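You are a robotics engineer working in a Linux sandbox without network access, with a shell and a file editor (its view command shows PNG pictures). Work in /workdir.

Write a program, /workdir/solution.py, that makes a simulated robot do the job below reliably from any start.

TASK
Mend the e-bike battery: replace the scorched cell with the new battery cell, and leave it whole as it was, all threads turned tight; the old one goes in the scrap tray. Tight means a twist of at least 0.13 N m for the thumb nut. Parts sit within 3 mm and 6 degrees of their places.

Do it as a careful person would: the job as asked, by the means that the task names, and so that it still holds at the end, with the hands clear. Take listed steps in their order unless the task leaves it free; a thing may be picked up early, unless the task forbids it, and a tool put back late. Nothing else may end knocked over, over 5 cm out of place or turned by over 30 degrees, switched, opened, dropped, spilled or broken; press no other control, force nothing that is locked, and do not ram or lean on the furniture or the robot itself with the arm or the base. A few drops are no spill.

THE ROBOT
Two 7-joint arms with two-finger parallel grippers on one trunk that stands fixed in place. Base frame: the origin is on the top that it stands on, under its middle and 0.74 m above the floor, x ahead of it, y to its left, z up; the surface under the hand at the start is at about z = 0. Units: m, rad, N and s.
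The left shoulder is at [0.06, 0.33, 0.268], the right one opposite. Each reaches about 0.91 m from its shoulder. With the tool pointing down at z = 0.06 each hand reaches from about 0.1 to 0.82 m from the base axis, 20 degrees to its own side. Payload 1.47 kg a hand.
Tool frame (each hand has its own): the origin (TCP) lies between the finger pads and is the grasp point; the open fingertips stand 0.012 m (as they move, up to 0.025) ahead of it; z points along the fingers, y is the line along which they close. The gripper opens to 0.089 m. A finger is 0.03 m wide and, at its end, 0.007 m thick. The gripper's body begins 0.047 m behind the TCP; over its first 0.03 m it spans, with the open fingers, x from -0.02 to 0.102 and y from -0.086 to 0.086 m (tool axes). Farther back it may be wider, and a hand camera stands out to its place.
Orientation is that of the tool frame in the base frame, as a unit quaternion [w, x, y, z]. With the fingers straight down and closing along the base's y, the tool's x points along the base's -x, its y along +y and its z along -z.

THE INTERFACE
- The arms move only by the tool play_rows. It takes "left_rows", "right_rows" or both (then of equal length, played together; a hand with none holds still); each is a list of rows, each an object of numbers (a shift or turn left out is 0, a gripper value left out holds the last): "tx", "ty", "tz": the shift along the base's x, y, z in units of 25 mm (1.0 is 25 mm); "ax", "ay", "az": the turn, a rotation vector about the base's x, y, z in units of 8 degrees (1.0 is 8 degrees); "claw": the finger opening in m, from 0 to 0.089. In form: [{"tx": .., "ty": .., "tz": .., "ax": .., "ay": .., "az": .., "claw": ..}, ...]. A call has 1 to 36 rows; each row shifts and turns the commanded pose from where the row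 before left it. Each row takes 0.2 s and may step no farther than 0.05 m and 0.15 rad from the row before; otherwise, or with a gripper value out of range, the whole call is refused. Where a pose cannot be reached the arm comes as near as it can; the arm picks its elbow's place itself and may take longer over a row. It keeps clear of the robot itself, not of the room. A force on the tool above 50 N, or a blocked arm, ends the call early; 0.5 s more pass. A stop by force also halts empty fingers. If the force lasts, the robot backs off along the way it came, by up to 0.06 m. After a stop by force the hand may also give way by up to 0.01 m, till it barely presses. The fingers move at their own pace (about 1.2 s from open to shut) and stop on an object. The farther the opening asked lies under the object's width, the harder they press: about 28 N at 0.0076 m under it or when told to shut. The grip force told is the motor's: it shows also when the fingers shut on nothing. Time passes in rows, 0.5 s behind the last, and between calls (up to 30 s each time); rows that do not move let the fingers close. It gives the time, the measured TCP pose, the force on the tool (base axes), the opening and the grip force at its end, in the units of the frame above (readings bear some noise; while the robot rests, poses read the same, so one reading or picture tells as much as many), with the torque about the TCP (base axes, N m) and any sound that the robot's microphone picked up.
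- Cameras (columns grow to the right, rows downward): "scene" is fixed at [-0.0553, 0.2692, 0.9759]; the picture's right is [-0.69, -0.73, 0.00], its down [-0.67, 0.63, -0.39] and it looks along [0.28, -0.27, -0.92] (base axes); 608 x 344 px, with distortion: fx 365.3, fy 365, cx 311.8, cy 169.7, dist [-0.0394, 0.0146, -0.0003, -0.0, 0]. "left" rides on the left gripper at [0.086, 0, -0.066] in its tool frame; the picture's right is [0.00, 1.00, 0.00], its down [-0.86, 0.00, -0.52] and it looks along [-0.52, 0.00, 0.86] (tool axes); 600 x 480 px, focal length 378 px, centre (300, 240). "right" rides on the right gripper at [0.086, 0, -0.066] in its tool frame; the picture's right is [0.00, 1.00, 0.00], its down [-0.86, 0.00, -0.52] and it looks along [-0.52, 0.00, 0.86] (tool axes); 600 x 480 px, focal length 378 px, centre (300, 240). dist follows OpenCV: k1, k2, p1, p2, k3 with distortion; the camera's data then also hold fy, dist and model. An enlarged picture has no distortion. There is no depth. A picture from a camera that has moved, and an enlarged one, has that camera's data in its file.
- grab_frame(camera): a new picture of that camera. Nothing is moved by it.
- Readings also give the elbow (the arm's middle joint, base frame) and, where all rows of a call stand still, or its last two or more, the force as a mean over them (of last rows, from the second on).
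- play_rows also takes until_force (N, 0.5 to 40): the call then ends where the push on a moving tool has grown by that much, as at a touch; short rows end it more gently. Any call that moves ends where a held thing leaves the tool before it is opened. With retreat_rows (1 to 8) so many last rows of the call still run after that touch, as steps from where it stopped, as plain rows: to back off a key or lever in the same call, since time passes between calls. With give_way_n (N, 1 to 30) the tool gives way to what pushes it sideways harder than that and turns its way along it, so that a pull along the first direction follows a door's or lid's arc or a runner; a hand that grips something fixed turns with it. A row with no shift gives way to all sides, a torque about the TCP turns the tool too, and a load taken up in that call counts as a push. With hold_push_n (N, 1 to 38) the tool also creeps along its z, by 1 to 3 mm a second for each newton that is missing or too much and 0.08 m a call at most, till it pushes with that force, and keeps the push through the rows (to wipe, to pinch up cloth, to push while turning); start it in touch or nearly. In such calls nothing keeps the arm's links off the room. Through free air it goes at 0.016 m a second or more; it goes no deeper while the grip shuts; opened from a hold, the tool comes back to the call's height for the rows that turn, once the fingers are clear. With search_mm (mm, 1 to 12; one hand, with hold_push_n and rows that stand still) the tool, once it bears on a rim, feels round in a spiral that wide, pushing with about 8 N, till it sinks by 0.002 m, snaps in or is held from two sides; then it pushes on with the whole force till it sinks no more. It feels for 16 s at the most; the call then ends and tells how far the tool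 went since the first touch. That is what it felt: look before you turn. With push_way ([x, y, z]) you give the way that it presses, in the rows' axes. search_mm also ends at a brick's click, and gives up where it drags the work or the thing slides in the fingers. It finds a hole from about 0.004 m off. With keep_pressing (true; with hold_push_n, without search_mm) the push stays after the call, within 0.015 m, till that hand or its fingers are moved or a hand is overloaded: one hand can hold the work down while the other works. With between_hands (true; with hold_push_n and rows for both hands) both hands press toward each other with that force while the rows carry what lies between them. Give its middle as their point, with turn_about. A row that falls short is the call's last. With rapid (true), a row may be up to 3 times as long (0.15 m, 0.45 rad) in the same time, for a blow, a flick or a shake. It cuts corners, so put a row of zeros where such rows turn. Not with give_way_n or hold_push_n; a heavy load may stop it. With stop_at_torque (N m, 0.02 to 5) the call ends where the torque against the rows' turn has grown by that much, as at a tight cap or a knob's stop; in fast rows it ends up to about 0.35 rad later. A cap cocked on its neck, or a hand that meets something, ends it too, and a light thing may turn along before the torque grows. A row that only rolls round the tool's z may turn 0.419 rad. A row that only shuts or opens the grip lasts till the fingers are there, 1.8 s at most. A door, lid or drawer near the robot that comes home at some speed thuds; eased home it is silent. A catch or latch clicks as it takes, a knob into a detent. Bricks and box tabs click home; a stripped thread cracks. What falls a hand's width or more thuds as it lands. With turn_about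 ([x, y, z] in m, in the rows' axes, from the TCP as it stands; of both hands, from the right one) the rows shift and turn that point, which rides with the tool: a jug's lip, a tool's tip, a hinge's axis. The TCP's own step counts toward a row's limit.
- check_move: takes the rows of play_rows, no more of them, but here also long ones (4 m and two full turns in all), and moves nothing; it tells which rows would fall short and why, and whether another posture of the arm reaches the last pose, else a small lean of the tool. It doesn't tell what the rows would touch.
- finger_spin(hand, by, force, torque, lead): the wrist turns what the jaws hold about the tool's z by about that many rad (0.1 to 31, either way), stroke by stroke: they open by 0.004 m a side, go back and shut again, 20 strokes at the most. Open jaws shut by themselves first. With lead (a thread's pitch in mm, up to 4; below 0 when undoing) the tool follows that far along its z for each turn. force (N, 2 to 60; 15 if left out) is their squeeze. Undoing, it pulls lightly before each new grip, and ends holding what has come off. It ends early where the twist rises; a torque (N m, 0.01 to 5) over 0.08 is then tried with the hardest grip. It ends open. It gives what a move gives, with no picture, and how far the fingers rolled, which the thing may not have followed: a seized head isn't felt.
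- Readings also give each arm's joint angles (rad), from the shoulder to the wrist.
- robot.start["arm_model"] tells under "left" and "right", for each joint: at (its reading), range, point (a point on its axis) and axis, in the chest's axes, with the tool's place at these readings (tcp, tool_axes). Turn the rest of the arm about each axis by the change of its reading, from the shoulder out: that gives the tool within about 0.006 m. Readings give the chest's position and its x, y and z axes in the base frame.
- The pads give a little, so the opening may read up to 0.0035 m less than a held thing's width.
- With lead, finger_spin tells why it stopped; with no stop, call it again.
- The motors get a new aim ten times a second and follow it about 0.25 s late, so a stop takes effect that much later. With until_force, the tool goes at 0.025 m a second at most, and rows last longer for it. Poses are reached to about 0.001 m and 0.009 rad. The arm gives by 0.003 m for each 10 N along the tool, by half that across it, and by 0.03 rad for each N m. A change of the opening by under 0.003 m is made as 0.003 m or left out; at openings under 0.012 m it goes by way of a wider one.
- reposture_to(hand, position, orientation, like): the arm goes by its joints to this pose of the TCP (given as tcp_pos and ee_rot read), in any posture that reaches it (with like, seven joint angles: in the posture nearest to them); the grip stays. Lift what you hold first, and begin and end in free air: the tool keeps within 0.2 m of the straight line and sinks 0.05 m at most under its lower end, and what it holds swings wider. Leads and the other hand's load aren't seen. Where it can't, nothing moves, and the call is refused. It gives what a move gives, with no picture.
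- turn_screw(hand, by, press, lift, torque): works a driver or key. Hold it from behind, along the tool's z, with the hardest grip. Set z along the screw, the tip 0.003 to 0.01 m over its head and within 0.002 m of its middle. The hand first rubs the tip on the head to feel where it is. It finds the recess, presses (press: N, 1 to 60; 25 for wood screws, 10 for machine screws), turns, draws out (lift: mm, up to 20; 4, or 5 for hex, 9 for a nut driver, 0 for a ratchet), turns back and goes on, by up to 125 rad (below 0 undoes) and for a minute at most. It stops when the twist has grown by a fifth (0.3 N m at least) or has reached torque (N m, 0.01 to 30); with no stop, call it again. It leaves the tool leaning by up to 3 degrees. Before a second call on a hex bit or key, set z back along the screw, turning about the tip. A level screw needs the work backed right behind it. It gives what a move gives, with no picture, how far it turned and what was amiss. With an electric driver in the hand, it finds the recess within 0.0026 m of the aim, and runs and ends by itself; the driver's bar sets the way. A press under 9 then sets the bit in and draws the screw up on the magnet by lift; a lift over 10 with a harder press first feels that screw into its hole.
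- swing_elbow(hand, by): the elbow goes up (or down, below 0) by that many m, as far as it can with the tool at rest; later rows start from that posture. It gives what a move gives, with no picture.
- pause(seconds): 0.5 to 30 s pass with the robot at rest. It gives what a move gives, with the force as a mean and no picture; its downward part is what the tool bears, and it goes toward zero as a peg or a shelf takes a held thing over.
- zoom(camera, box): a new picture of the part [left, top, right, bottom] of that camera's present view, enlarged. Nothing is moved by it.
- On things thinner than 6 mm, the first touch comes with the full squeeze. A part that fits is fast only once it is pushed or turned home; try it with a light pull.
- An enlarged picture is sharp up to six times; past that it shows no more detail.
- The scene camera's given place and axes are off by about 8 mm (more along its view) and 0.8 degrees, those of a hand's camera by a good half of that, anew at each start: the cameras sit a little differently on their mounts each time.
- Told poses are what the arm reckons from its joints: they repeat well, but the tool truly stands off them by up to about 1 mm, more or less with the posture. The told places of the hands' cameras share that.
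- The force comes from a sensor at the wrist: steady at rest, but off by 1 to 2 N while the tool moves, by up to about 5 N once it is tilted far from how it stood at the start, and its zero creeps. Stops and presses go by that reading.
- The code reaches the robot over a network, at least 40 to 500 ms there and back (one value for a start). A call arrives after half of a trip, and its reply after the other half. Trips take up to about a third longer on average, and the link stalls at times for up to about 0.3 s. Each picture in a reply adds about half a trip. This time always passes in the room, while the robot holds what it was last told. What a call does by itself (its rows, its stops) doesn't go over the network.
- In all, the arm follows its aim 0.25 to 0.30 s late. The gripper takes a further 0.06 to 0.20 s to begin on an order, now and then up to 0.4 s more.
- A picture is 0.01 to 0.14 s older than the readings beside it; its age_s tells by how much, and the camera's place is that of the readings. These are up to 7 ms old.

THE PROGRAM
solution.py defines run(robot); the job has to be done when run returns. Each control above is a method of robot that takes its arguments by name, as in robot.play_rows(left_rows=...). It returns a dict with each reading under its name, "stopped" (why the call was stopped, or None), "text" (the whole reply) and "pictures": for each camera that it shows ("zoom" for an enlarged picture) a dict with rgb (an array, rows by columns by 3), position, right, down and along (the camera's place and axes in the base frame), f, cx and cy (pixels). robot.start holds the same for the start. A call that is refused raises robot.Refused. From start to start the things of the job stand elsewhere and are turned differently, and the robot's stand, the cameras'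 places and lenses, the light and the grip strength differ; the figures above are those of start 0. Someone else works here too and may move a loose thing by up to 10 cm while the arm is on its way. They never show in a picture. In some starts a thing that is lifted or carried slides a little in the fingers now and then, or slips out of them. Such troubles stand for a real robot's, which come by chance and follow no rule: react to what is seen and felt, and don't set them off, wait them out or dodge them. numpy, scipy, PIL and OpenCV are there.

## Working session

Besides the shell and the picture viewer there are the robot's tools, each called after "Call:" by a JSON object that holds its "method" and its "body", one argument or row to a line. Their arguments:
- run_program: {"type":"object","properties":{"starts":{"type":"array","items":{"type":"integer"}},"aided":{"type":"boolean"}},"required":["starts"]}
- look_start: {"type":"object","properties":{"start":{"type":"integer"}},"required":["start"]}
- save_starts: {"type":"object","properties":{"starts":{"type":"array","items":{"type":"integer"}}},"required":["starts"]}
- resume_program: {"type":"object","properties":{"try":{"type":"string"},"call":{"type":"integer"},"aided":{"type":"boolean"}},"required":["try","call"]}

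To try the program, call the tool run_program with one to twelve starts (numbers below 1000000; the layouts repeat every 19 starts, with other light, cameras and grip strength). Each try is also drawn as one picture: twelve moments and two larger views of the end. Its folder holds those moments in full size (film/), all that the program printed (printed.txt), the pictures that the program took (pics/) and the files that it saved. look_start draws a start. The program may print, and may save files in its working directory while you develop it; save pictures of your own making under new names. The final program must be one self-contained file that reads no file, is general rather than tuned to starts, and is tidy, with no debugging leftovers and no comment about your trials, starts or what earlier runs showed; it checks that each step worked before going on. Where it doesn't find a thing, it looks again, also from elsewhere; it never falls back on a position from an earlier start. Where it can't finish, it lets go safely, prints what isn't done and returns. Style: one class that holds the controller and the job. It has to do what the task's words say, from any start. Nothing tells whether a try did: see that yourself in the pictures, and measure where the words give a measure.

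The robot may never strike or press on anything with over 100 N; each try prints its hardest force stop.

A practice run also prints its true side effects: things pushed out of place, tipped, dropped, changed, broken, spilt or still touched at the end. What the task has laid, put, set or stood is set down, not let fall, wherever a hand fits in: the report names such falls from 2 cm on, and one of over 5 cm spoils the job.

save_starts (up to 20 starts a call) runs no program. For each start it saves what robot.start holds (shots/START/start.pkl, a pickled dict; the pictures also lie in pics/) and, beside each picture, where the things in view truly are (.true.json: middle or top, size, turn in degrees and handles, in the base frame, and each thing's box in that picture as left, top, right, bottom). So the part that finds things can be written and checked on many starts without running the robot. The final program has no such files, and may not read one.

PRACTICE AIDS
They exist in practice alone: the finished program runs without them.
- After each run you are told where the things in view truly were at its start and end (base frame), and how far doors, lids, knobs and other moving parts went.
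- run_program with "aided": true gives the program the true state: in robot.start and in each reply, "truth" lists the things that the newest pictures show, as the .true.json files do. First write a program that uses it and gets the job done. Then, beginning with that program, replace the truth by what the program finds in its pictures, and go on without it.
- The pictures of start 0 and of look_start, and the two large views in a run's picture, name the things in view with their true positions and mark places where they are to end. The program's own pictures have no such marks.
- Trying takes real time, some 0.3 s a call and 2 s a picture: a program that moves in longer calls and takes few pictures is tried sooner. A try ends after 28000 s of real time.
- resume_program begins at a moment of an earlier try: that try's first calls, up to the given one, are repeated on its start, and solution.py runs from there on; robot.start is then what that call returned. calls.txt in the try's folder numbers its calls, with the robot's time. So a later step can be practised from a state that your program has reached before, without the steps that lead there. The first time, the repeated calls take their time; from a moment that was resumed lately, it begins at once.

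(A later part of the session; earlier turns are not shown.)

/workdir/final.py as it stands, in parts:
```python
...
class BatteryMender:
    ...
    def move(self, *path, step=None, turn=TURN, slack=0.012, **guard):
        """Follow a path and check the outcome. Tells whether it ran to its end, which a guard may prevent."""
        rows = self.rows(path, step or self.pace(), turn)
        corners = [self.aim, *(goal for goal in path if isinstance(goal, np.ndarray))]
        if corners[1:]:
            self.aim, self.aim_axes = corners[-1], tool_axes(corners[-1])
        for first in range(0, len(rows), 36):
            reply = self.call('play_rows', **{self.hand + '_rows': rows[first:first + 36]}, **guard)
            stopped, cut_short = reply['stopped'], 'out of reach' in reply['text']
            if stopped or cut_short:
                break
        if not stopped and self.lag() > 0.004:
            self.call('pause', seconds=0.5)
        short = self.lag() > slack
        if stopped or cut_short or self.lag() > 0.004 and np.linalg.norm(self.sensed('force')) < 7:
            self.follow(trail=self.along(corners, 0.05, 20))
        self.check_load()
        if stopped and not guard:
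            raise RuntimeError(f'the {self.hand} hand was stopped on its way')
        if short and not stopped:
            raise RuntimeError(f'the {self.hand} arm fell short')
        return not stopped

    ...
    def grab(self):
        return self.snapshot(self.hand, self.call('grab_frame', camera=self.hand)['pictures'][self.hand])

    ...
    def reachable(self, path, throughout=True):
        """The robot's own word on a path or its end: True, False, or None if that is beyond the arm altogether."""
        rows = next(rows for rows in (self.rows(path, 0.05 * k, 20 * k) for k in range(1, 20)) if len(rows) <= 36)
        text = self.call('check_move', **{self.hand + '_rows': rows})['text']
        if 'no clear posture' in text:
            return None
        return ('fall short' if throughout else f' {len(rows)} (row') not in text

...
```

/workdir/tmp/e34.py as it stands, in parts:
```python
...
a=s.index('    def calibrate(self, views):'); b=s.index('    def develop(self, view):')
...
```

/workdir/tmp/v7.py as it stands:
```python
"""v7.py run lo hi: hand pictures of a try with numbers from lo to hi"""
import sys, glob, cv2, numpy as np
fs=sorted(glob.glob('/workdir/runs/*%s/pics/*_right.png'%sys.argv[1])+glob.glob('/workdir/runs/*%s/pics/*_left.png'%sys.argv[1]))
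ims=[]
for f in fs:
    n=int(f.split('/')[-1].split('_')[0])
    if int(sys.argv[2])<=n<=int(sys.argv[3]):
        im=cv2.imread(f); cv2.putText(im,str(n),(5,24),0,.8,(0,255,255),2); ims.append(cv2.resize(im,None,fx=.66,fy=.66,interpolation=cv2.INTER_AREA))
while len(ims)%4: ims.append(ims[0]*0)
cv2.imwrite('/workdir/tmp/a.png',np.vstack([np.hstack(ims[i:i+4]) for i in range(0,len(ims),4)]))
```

View /workdir/tmp/a.png

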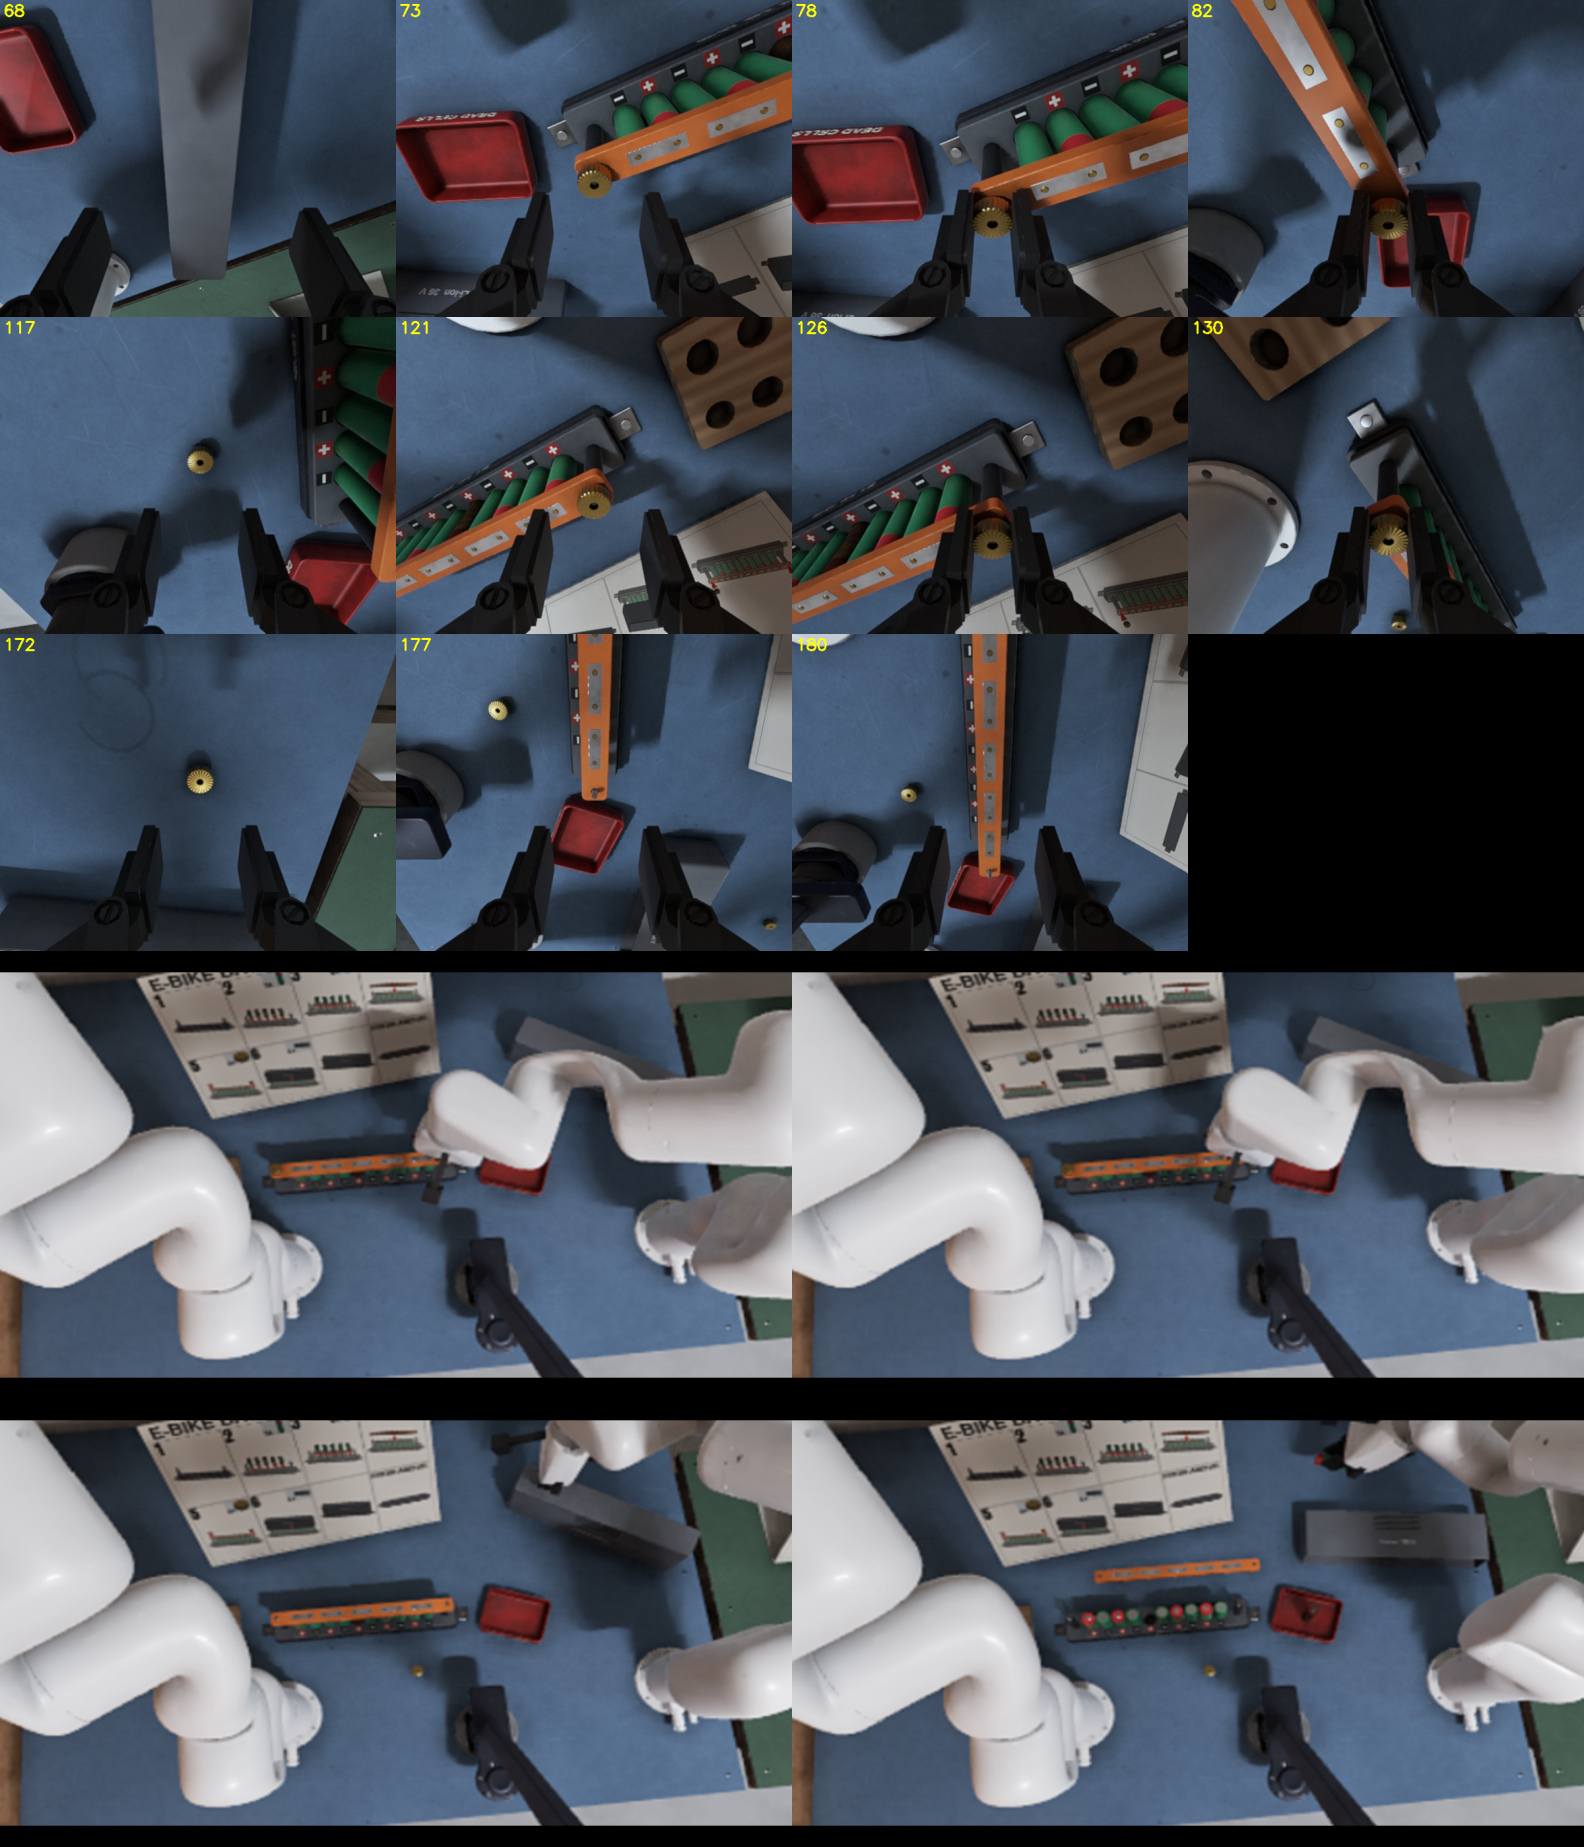

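```bash
cd /workdir && python tmp/v7.py 068_start374 217 344; sed -n '186,275p' runs/068_start374/calls.txt | sed 's/play_rows/p/;s/check_move/c/;s/grab_frame/G/;s/ s / /' | tr '\n' ';'; for n in 239_left 242_left 255_left 270_right 273_right 294_right 307_right 310_right; do echo $n $(cut -c1-160 runs/068_start374/pics/$n.json); done
```

```text
186 420.9 p;187 422.2 p;188 423.9 p;189 424.3 c;190 426.3 p;191 426.6 G;192 427.6 G;193 431.0 p;194 432.8 p;195 433.5 c;196 436.9 p;197 438.2 reposture_to;198 441.5 reposture_to;199 443.3 p;200 443.7 c;201 447.9 p;202 448.2 G;203 448.8 c;204 449.8 p;205 450.1 G;206 451.4 p;207 453.8 p;208 455.4 p;209 456.6 p;210 458.0 p;211 458.3 c;212 459.3 p;213 460.6 c;214 467.3 p;215 468.9 p;216 469.9 p;217 470.2 G;218 474.9 c;219 479.1 p;220 480.3 reposture_to;221 483.6 reposture_to;222 484.6 reposture_to;223 485.6 p;224 486.6 p;225 487.0 c;226 488.3 reposture_to;227 489.5 reposture_to;228 490.6 reposture_to;229 490.9 c;230 495.9 p;231 496.1 G;232 497.1 c;233 498.3 p;234 498.6 G;235 499.9 p;236 502.2 p;237 503.9 p;238 505.1 p;239 506.5 p;240 507.4 c;241 508.1 c;242 509.8 reposture_to;243 511.3 reposture_to;244 512.6 reposture_to;245 513.8 reposture_to;246 514.9 reposture_to;247 516.1 reposture_to;248 516.3 c;249 524.4 p;250 526.4 p;251 529.4 p;252 530.8 p;253 532.0 p;254 532.3 G;255 533.3 c;256 534.7 reposture_to;257 536.3 reposture_to;258 538.3 reposture_to;259 540.6 reposture_to;260 540.9 c;261 544.5 p;262 546.8 reposture_to;263 547.8 p;264 548.1 c;265 552.1 p;266 552.3 G;267 553.4 c;268 554.4 p;269 554.7 G;270 556.0 p;271 558.4 p;272 560.0 p;273 561.2 p;274 562.7 p;275 563.6 c;239_left {"position": [0.085, 0.5867, 0.1535], "right": [0.98, -0.199, -0.0004], "down": [-0.0968, -0.4785, 0.8727], "along": [-0.1739, -0.8552, -0.4882], "f": 378.0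, "c
242_left {"position": [0.0798, 0.5673, 0.1175], "right": [0.9801, -0.1988, 0.0006], "down": [-0.0961, -0.4708, 0.877], "along": [-0.1741, -0.8595, -0.4805], "f": 378.0,
255_left {"position": [0.3149, 0.088, 0.1701], "right": [-0.9645, -0.2643, -0.0004], "down": [-0.1266, 0.4607, 0.8785], "along": [-0.232, 0.8473, -0.4777], "f": 378.0, "
270_right {"position": [0.3261, 0.3063, 0.2039], "right": [0.6358, -0.7718, -0.005], "down": [-0.7716, -0.6358, 0.0202], "along": [-0.0188, -0.009, -0.9998], "f": 378.0,
273_right {"position": [0.3416, 0.3184, 0.1692], "right": [0.6235, -0.7818, 0.005], "down": [-0.7818, -0.6235, 0.0163], "along": [-0.0096, -0.0141, -0.9998], "f": 378.0,
294_right {"position": [0.5108, -0.1777, 0.2045], "right": [0.866, -0.5, -0.0016], "down": [-0.4999, -0.8659, 0.018], "along": [-0.0104, -0.0148, -0.9998], "f": 378.0, "c
307_right {"position": [0.5953, -0.0268, 0.1041], "right": [0.8715, -0.4903, -0.0048], "down": [-0.1958, -0.3572, 0.9133], "along": [-0.4496, -0.795, -0.4074], "f": 378.0
310_right {"position": [0.5842, -0.0495, 0.0711], "right": [0.8654, -0.5011, 0.0011], "down": [-0.2021, -0.347, 0.9158], "along": [-0.4586, -0.7928, -0.4016], "f": 378.0,
```

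View /workdir/tmp/a.png

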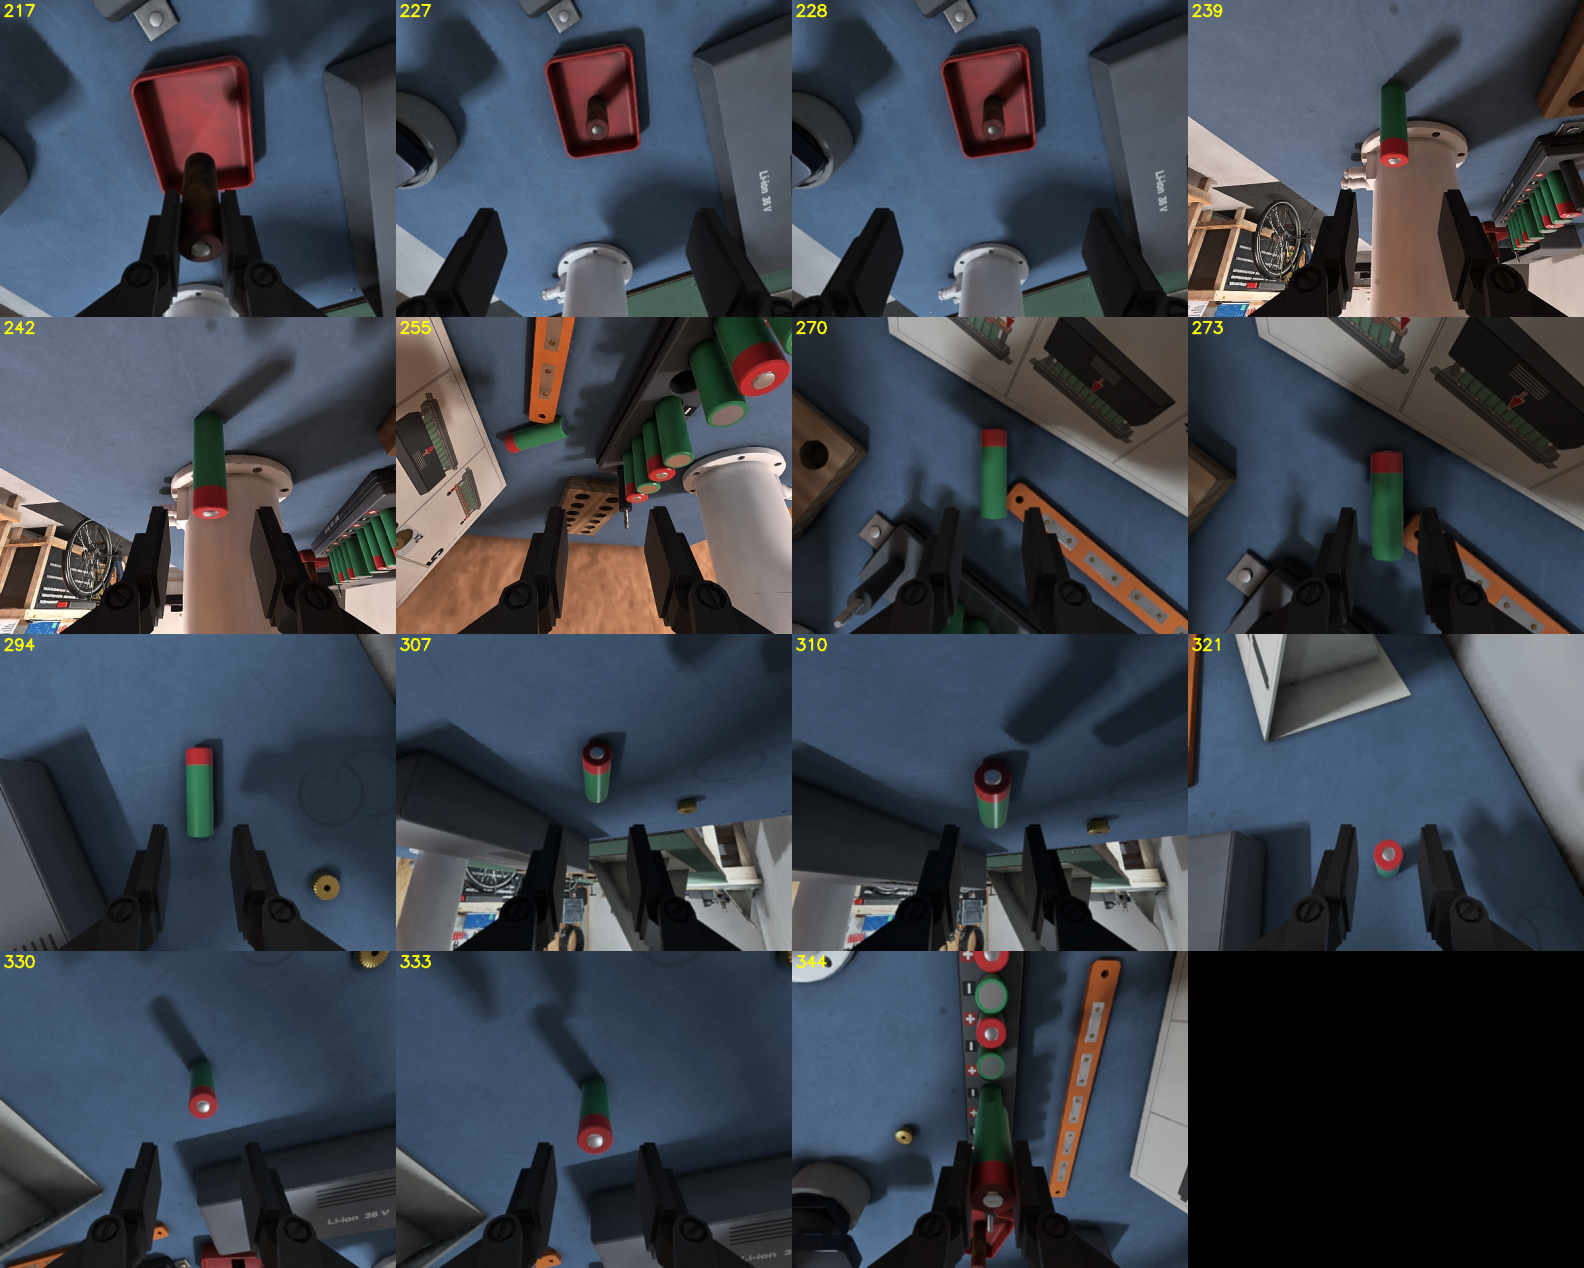

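```bash
cd /workdir && python - <<'EOF'
import cv2,glob,numpy as np
ims=[]
for d in sorted(glob.glob('runs/068_start*')):
    im=cv2.imread(d+'/film.png')[618:982,:640]; im=cv2.resize(im,(528,300),interpolation=cv2.INTER_AREA)
    cv2.putText(im,d[-3:],(5,24),0,.8,(0,255,255),2); ims.append(im)
cv2.imwrite('tmp/b.png',np.vstack([np.hstack(ims[i:i+3]) for i in range(0,12,3)]))
rows=[]
for s in (378,382,389):
    fs=sorted(f for f in glob.glob('runs/068_start%d/pics/*.png'%s) if 'scene' not in f and int(f.split('/')[-1][:3])>42)
    t=[]
    for f in fs:
        im=cv2.resize(cv2.imread(f),(150,120),interpolation=cv2.INTER_AREA); cv2.putText(im,f.split('/')[-1][:3],(2,12),0,.4,(0,255,255),1); t.append(im)
    while len(t)%13: t.append(t[0]*0)
    rows+=[np.hstack(t[i:i+13]) for i in range(0,len(t),13)]+[np.full((8,1950,3),255,np.uint8)]
cv2.imwrite('tmp/a.png',np.vstack(rows))
for d in sorted(glob.glob('runs/068_start*')): print(d[-3:],len(glob.glob(d+'/pics/*.png')),end='; ')
EOF
```

```text
374 157; 375 58; 376 59; 377 62; 378 70; 379 62; 380 61; 381 58; 382 72; 383 58; 384 58; 389 65; 
```

View /workdir/tmp/b.png

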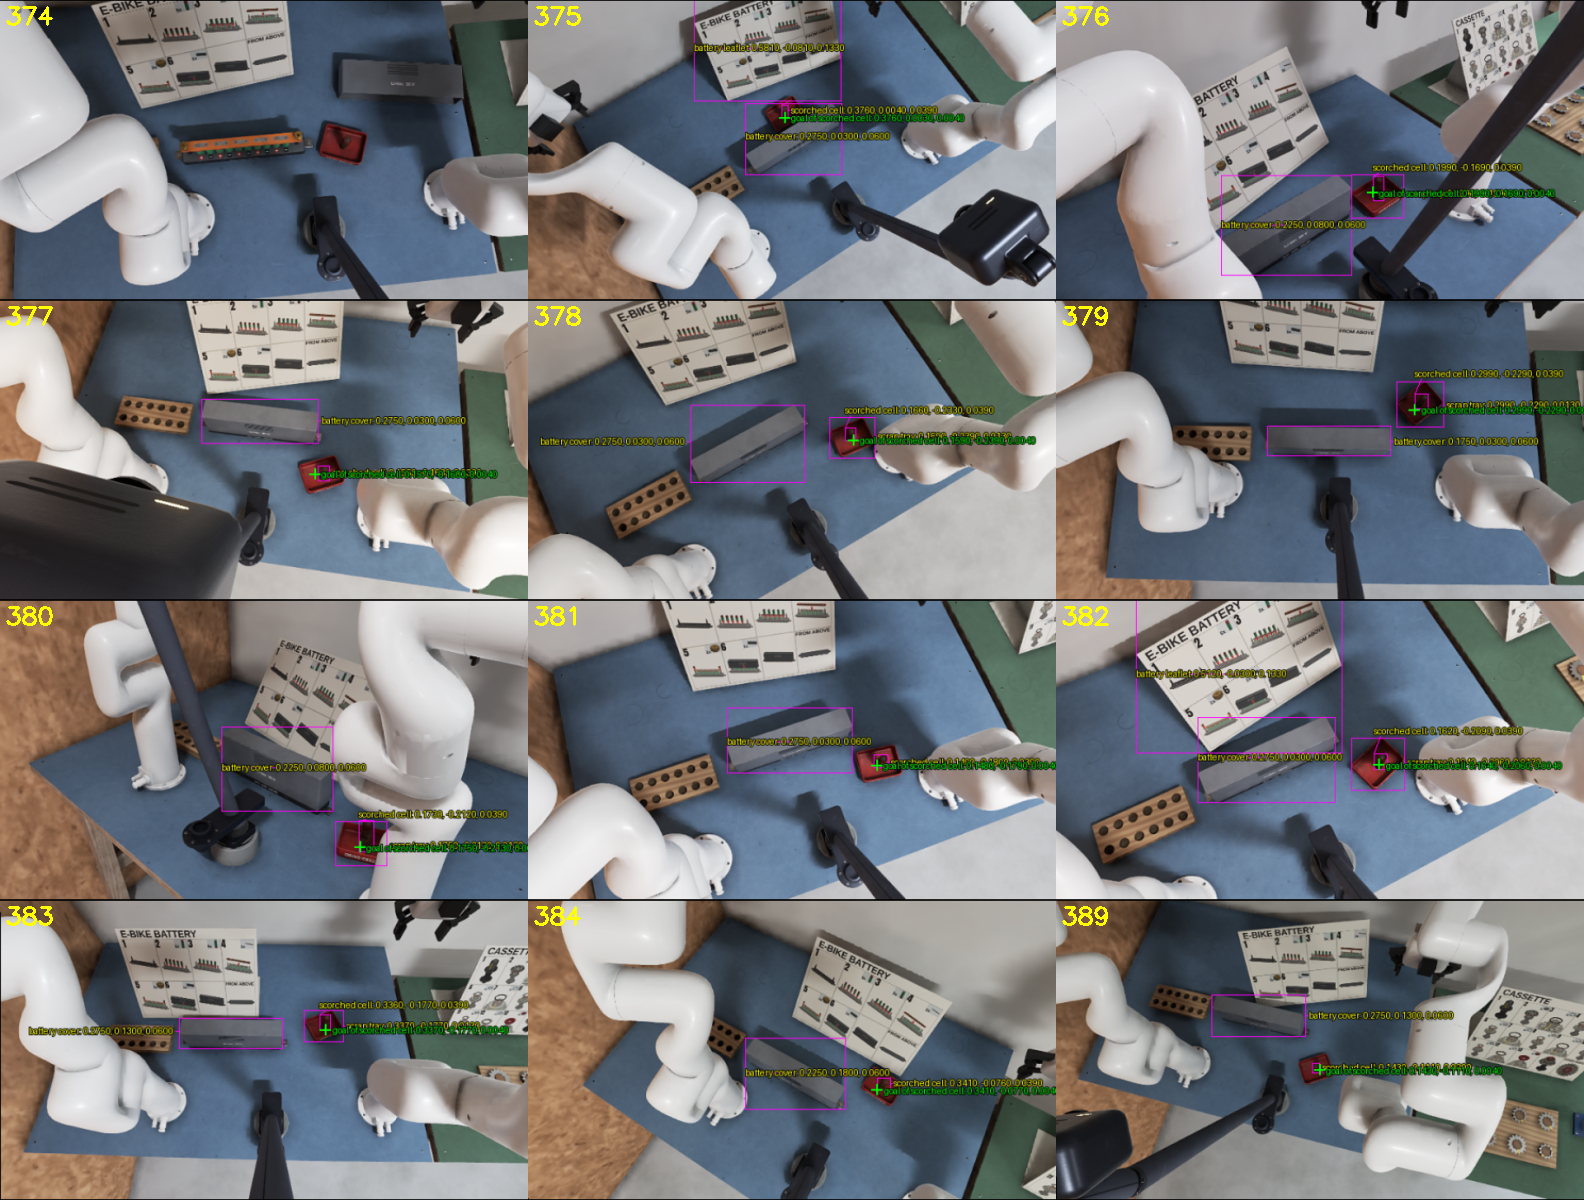

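View /workdir/tmp/a.png

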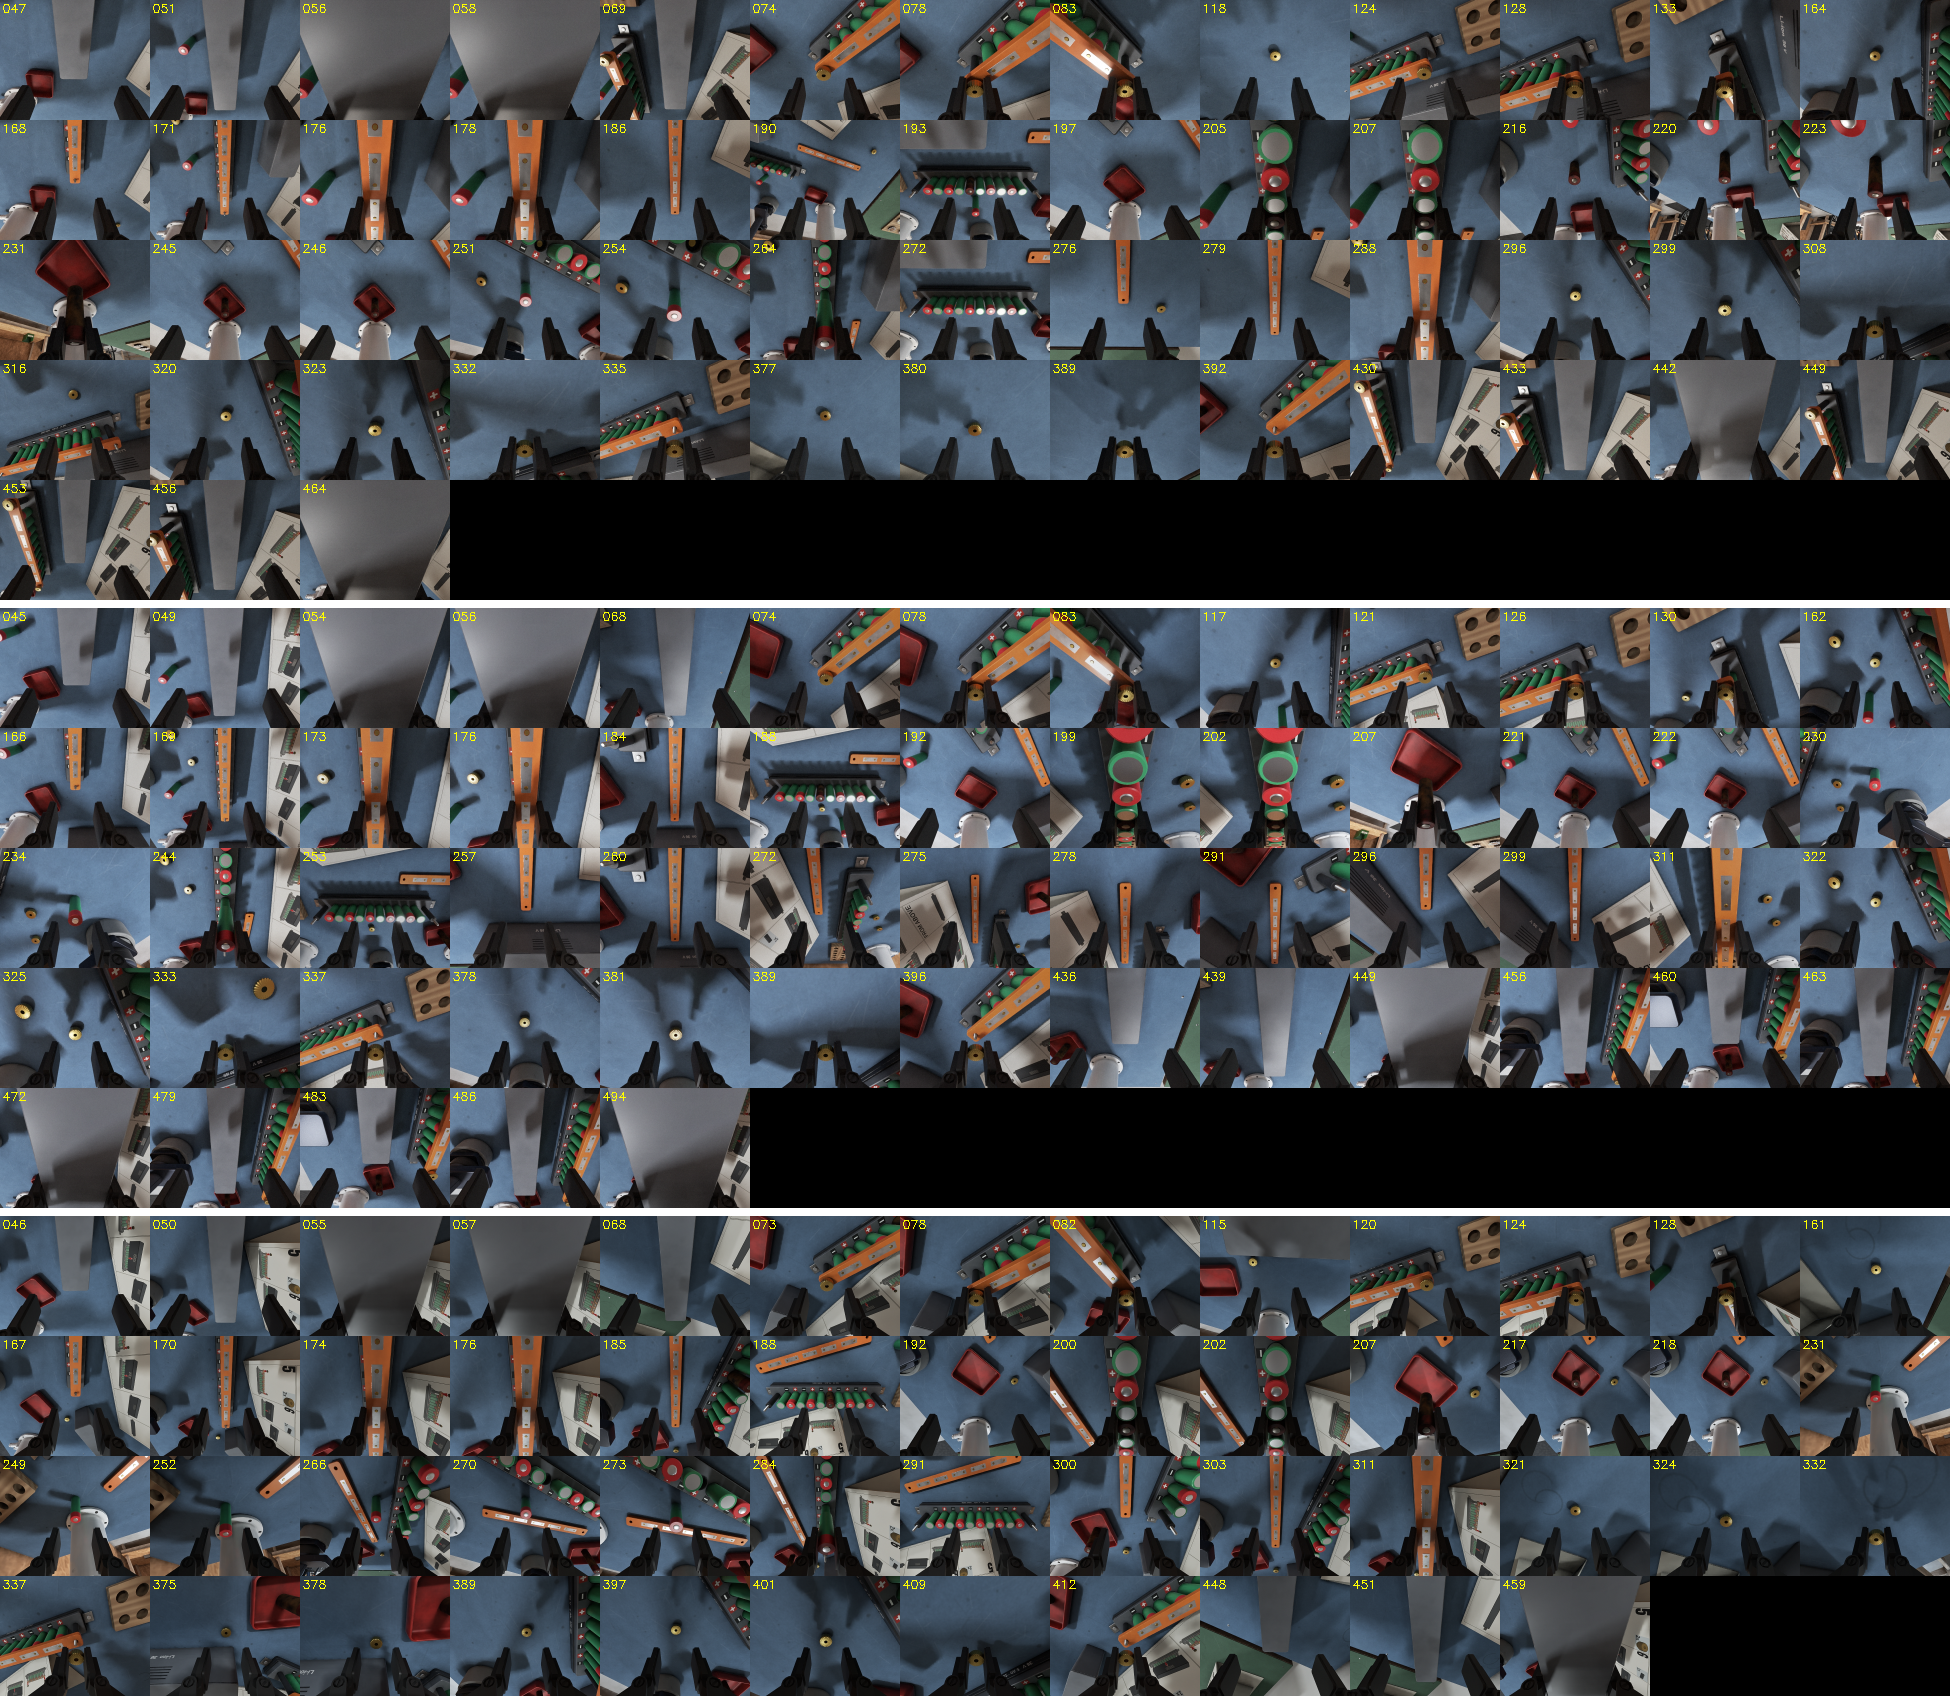

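```bash
cd /workdir && cmp solution.py runs/068_start389/solution.py && echo "same as tested" && grep -n "print(\|open(\|^class \|^import\|^from" solution.py; grep -n -i "#.*\(start [0-9]\|trial\|earlier run\|debug\)" solution.py
```

```text
same as tested
7:import contextlib
8:import functools
9:import itertools
11:import cv2
12:import numpy as np
13:from scipy import ndimage
14:from scipy.optimize import least_squares
15:from scipy.spatial.transform import Rotation
176:class BatteryMender:
690:            under = tops[self.footprint(name, place, -0.003)]
774:        self.heights[self.footprint(name, place, 0.03) & (self.heights == WALL)] = 0
810:            self.heights[self.footprint(name, self.places[name], 0.02)] = 0
848:    def footprint(self, name, place, margin=0.0):
855:        tops = [placed(block(THINGS[name]['size']), place)[:, 2].max().round(4) * self.footprint(name, place)
1020:        wary = np.max([ground] + [THINGS[name]['size'][2] * self.footprint(name, self.places[name], 0.1)
1055:                ground = np.maximum(ground, 0.01 * self.footprint('bar', lane, 0.02))
1269:            if (not any(near[self.footprint(name, at, -0.005)].any() for at in self.between(place, goal, 0.02, TURN))
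1294:            return (self.footprint('cover', place, 0.08) & self.footprint(name, self.places[name])).any()
1653:                print(f'Stopped because {trouble}. Not done:', '; '.join(title for title, _ in steps[done:]))
1656:        print('The battery is mended.')
```

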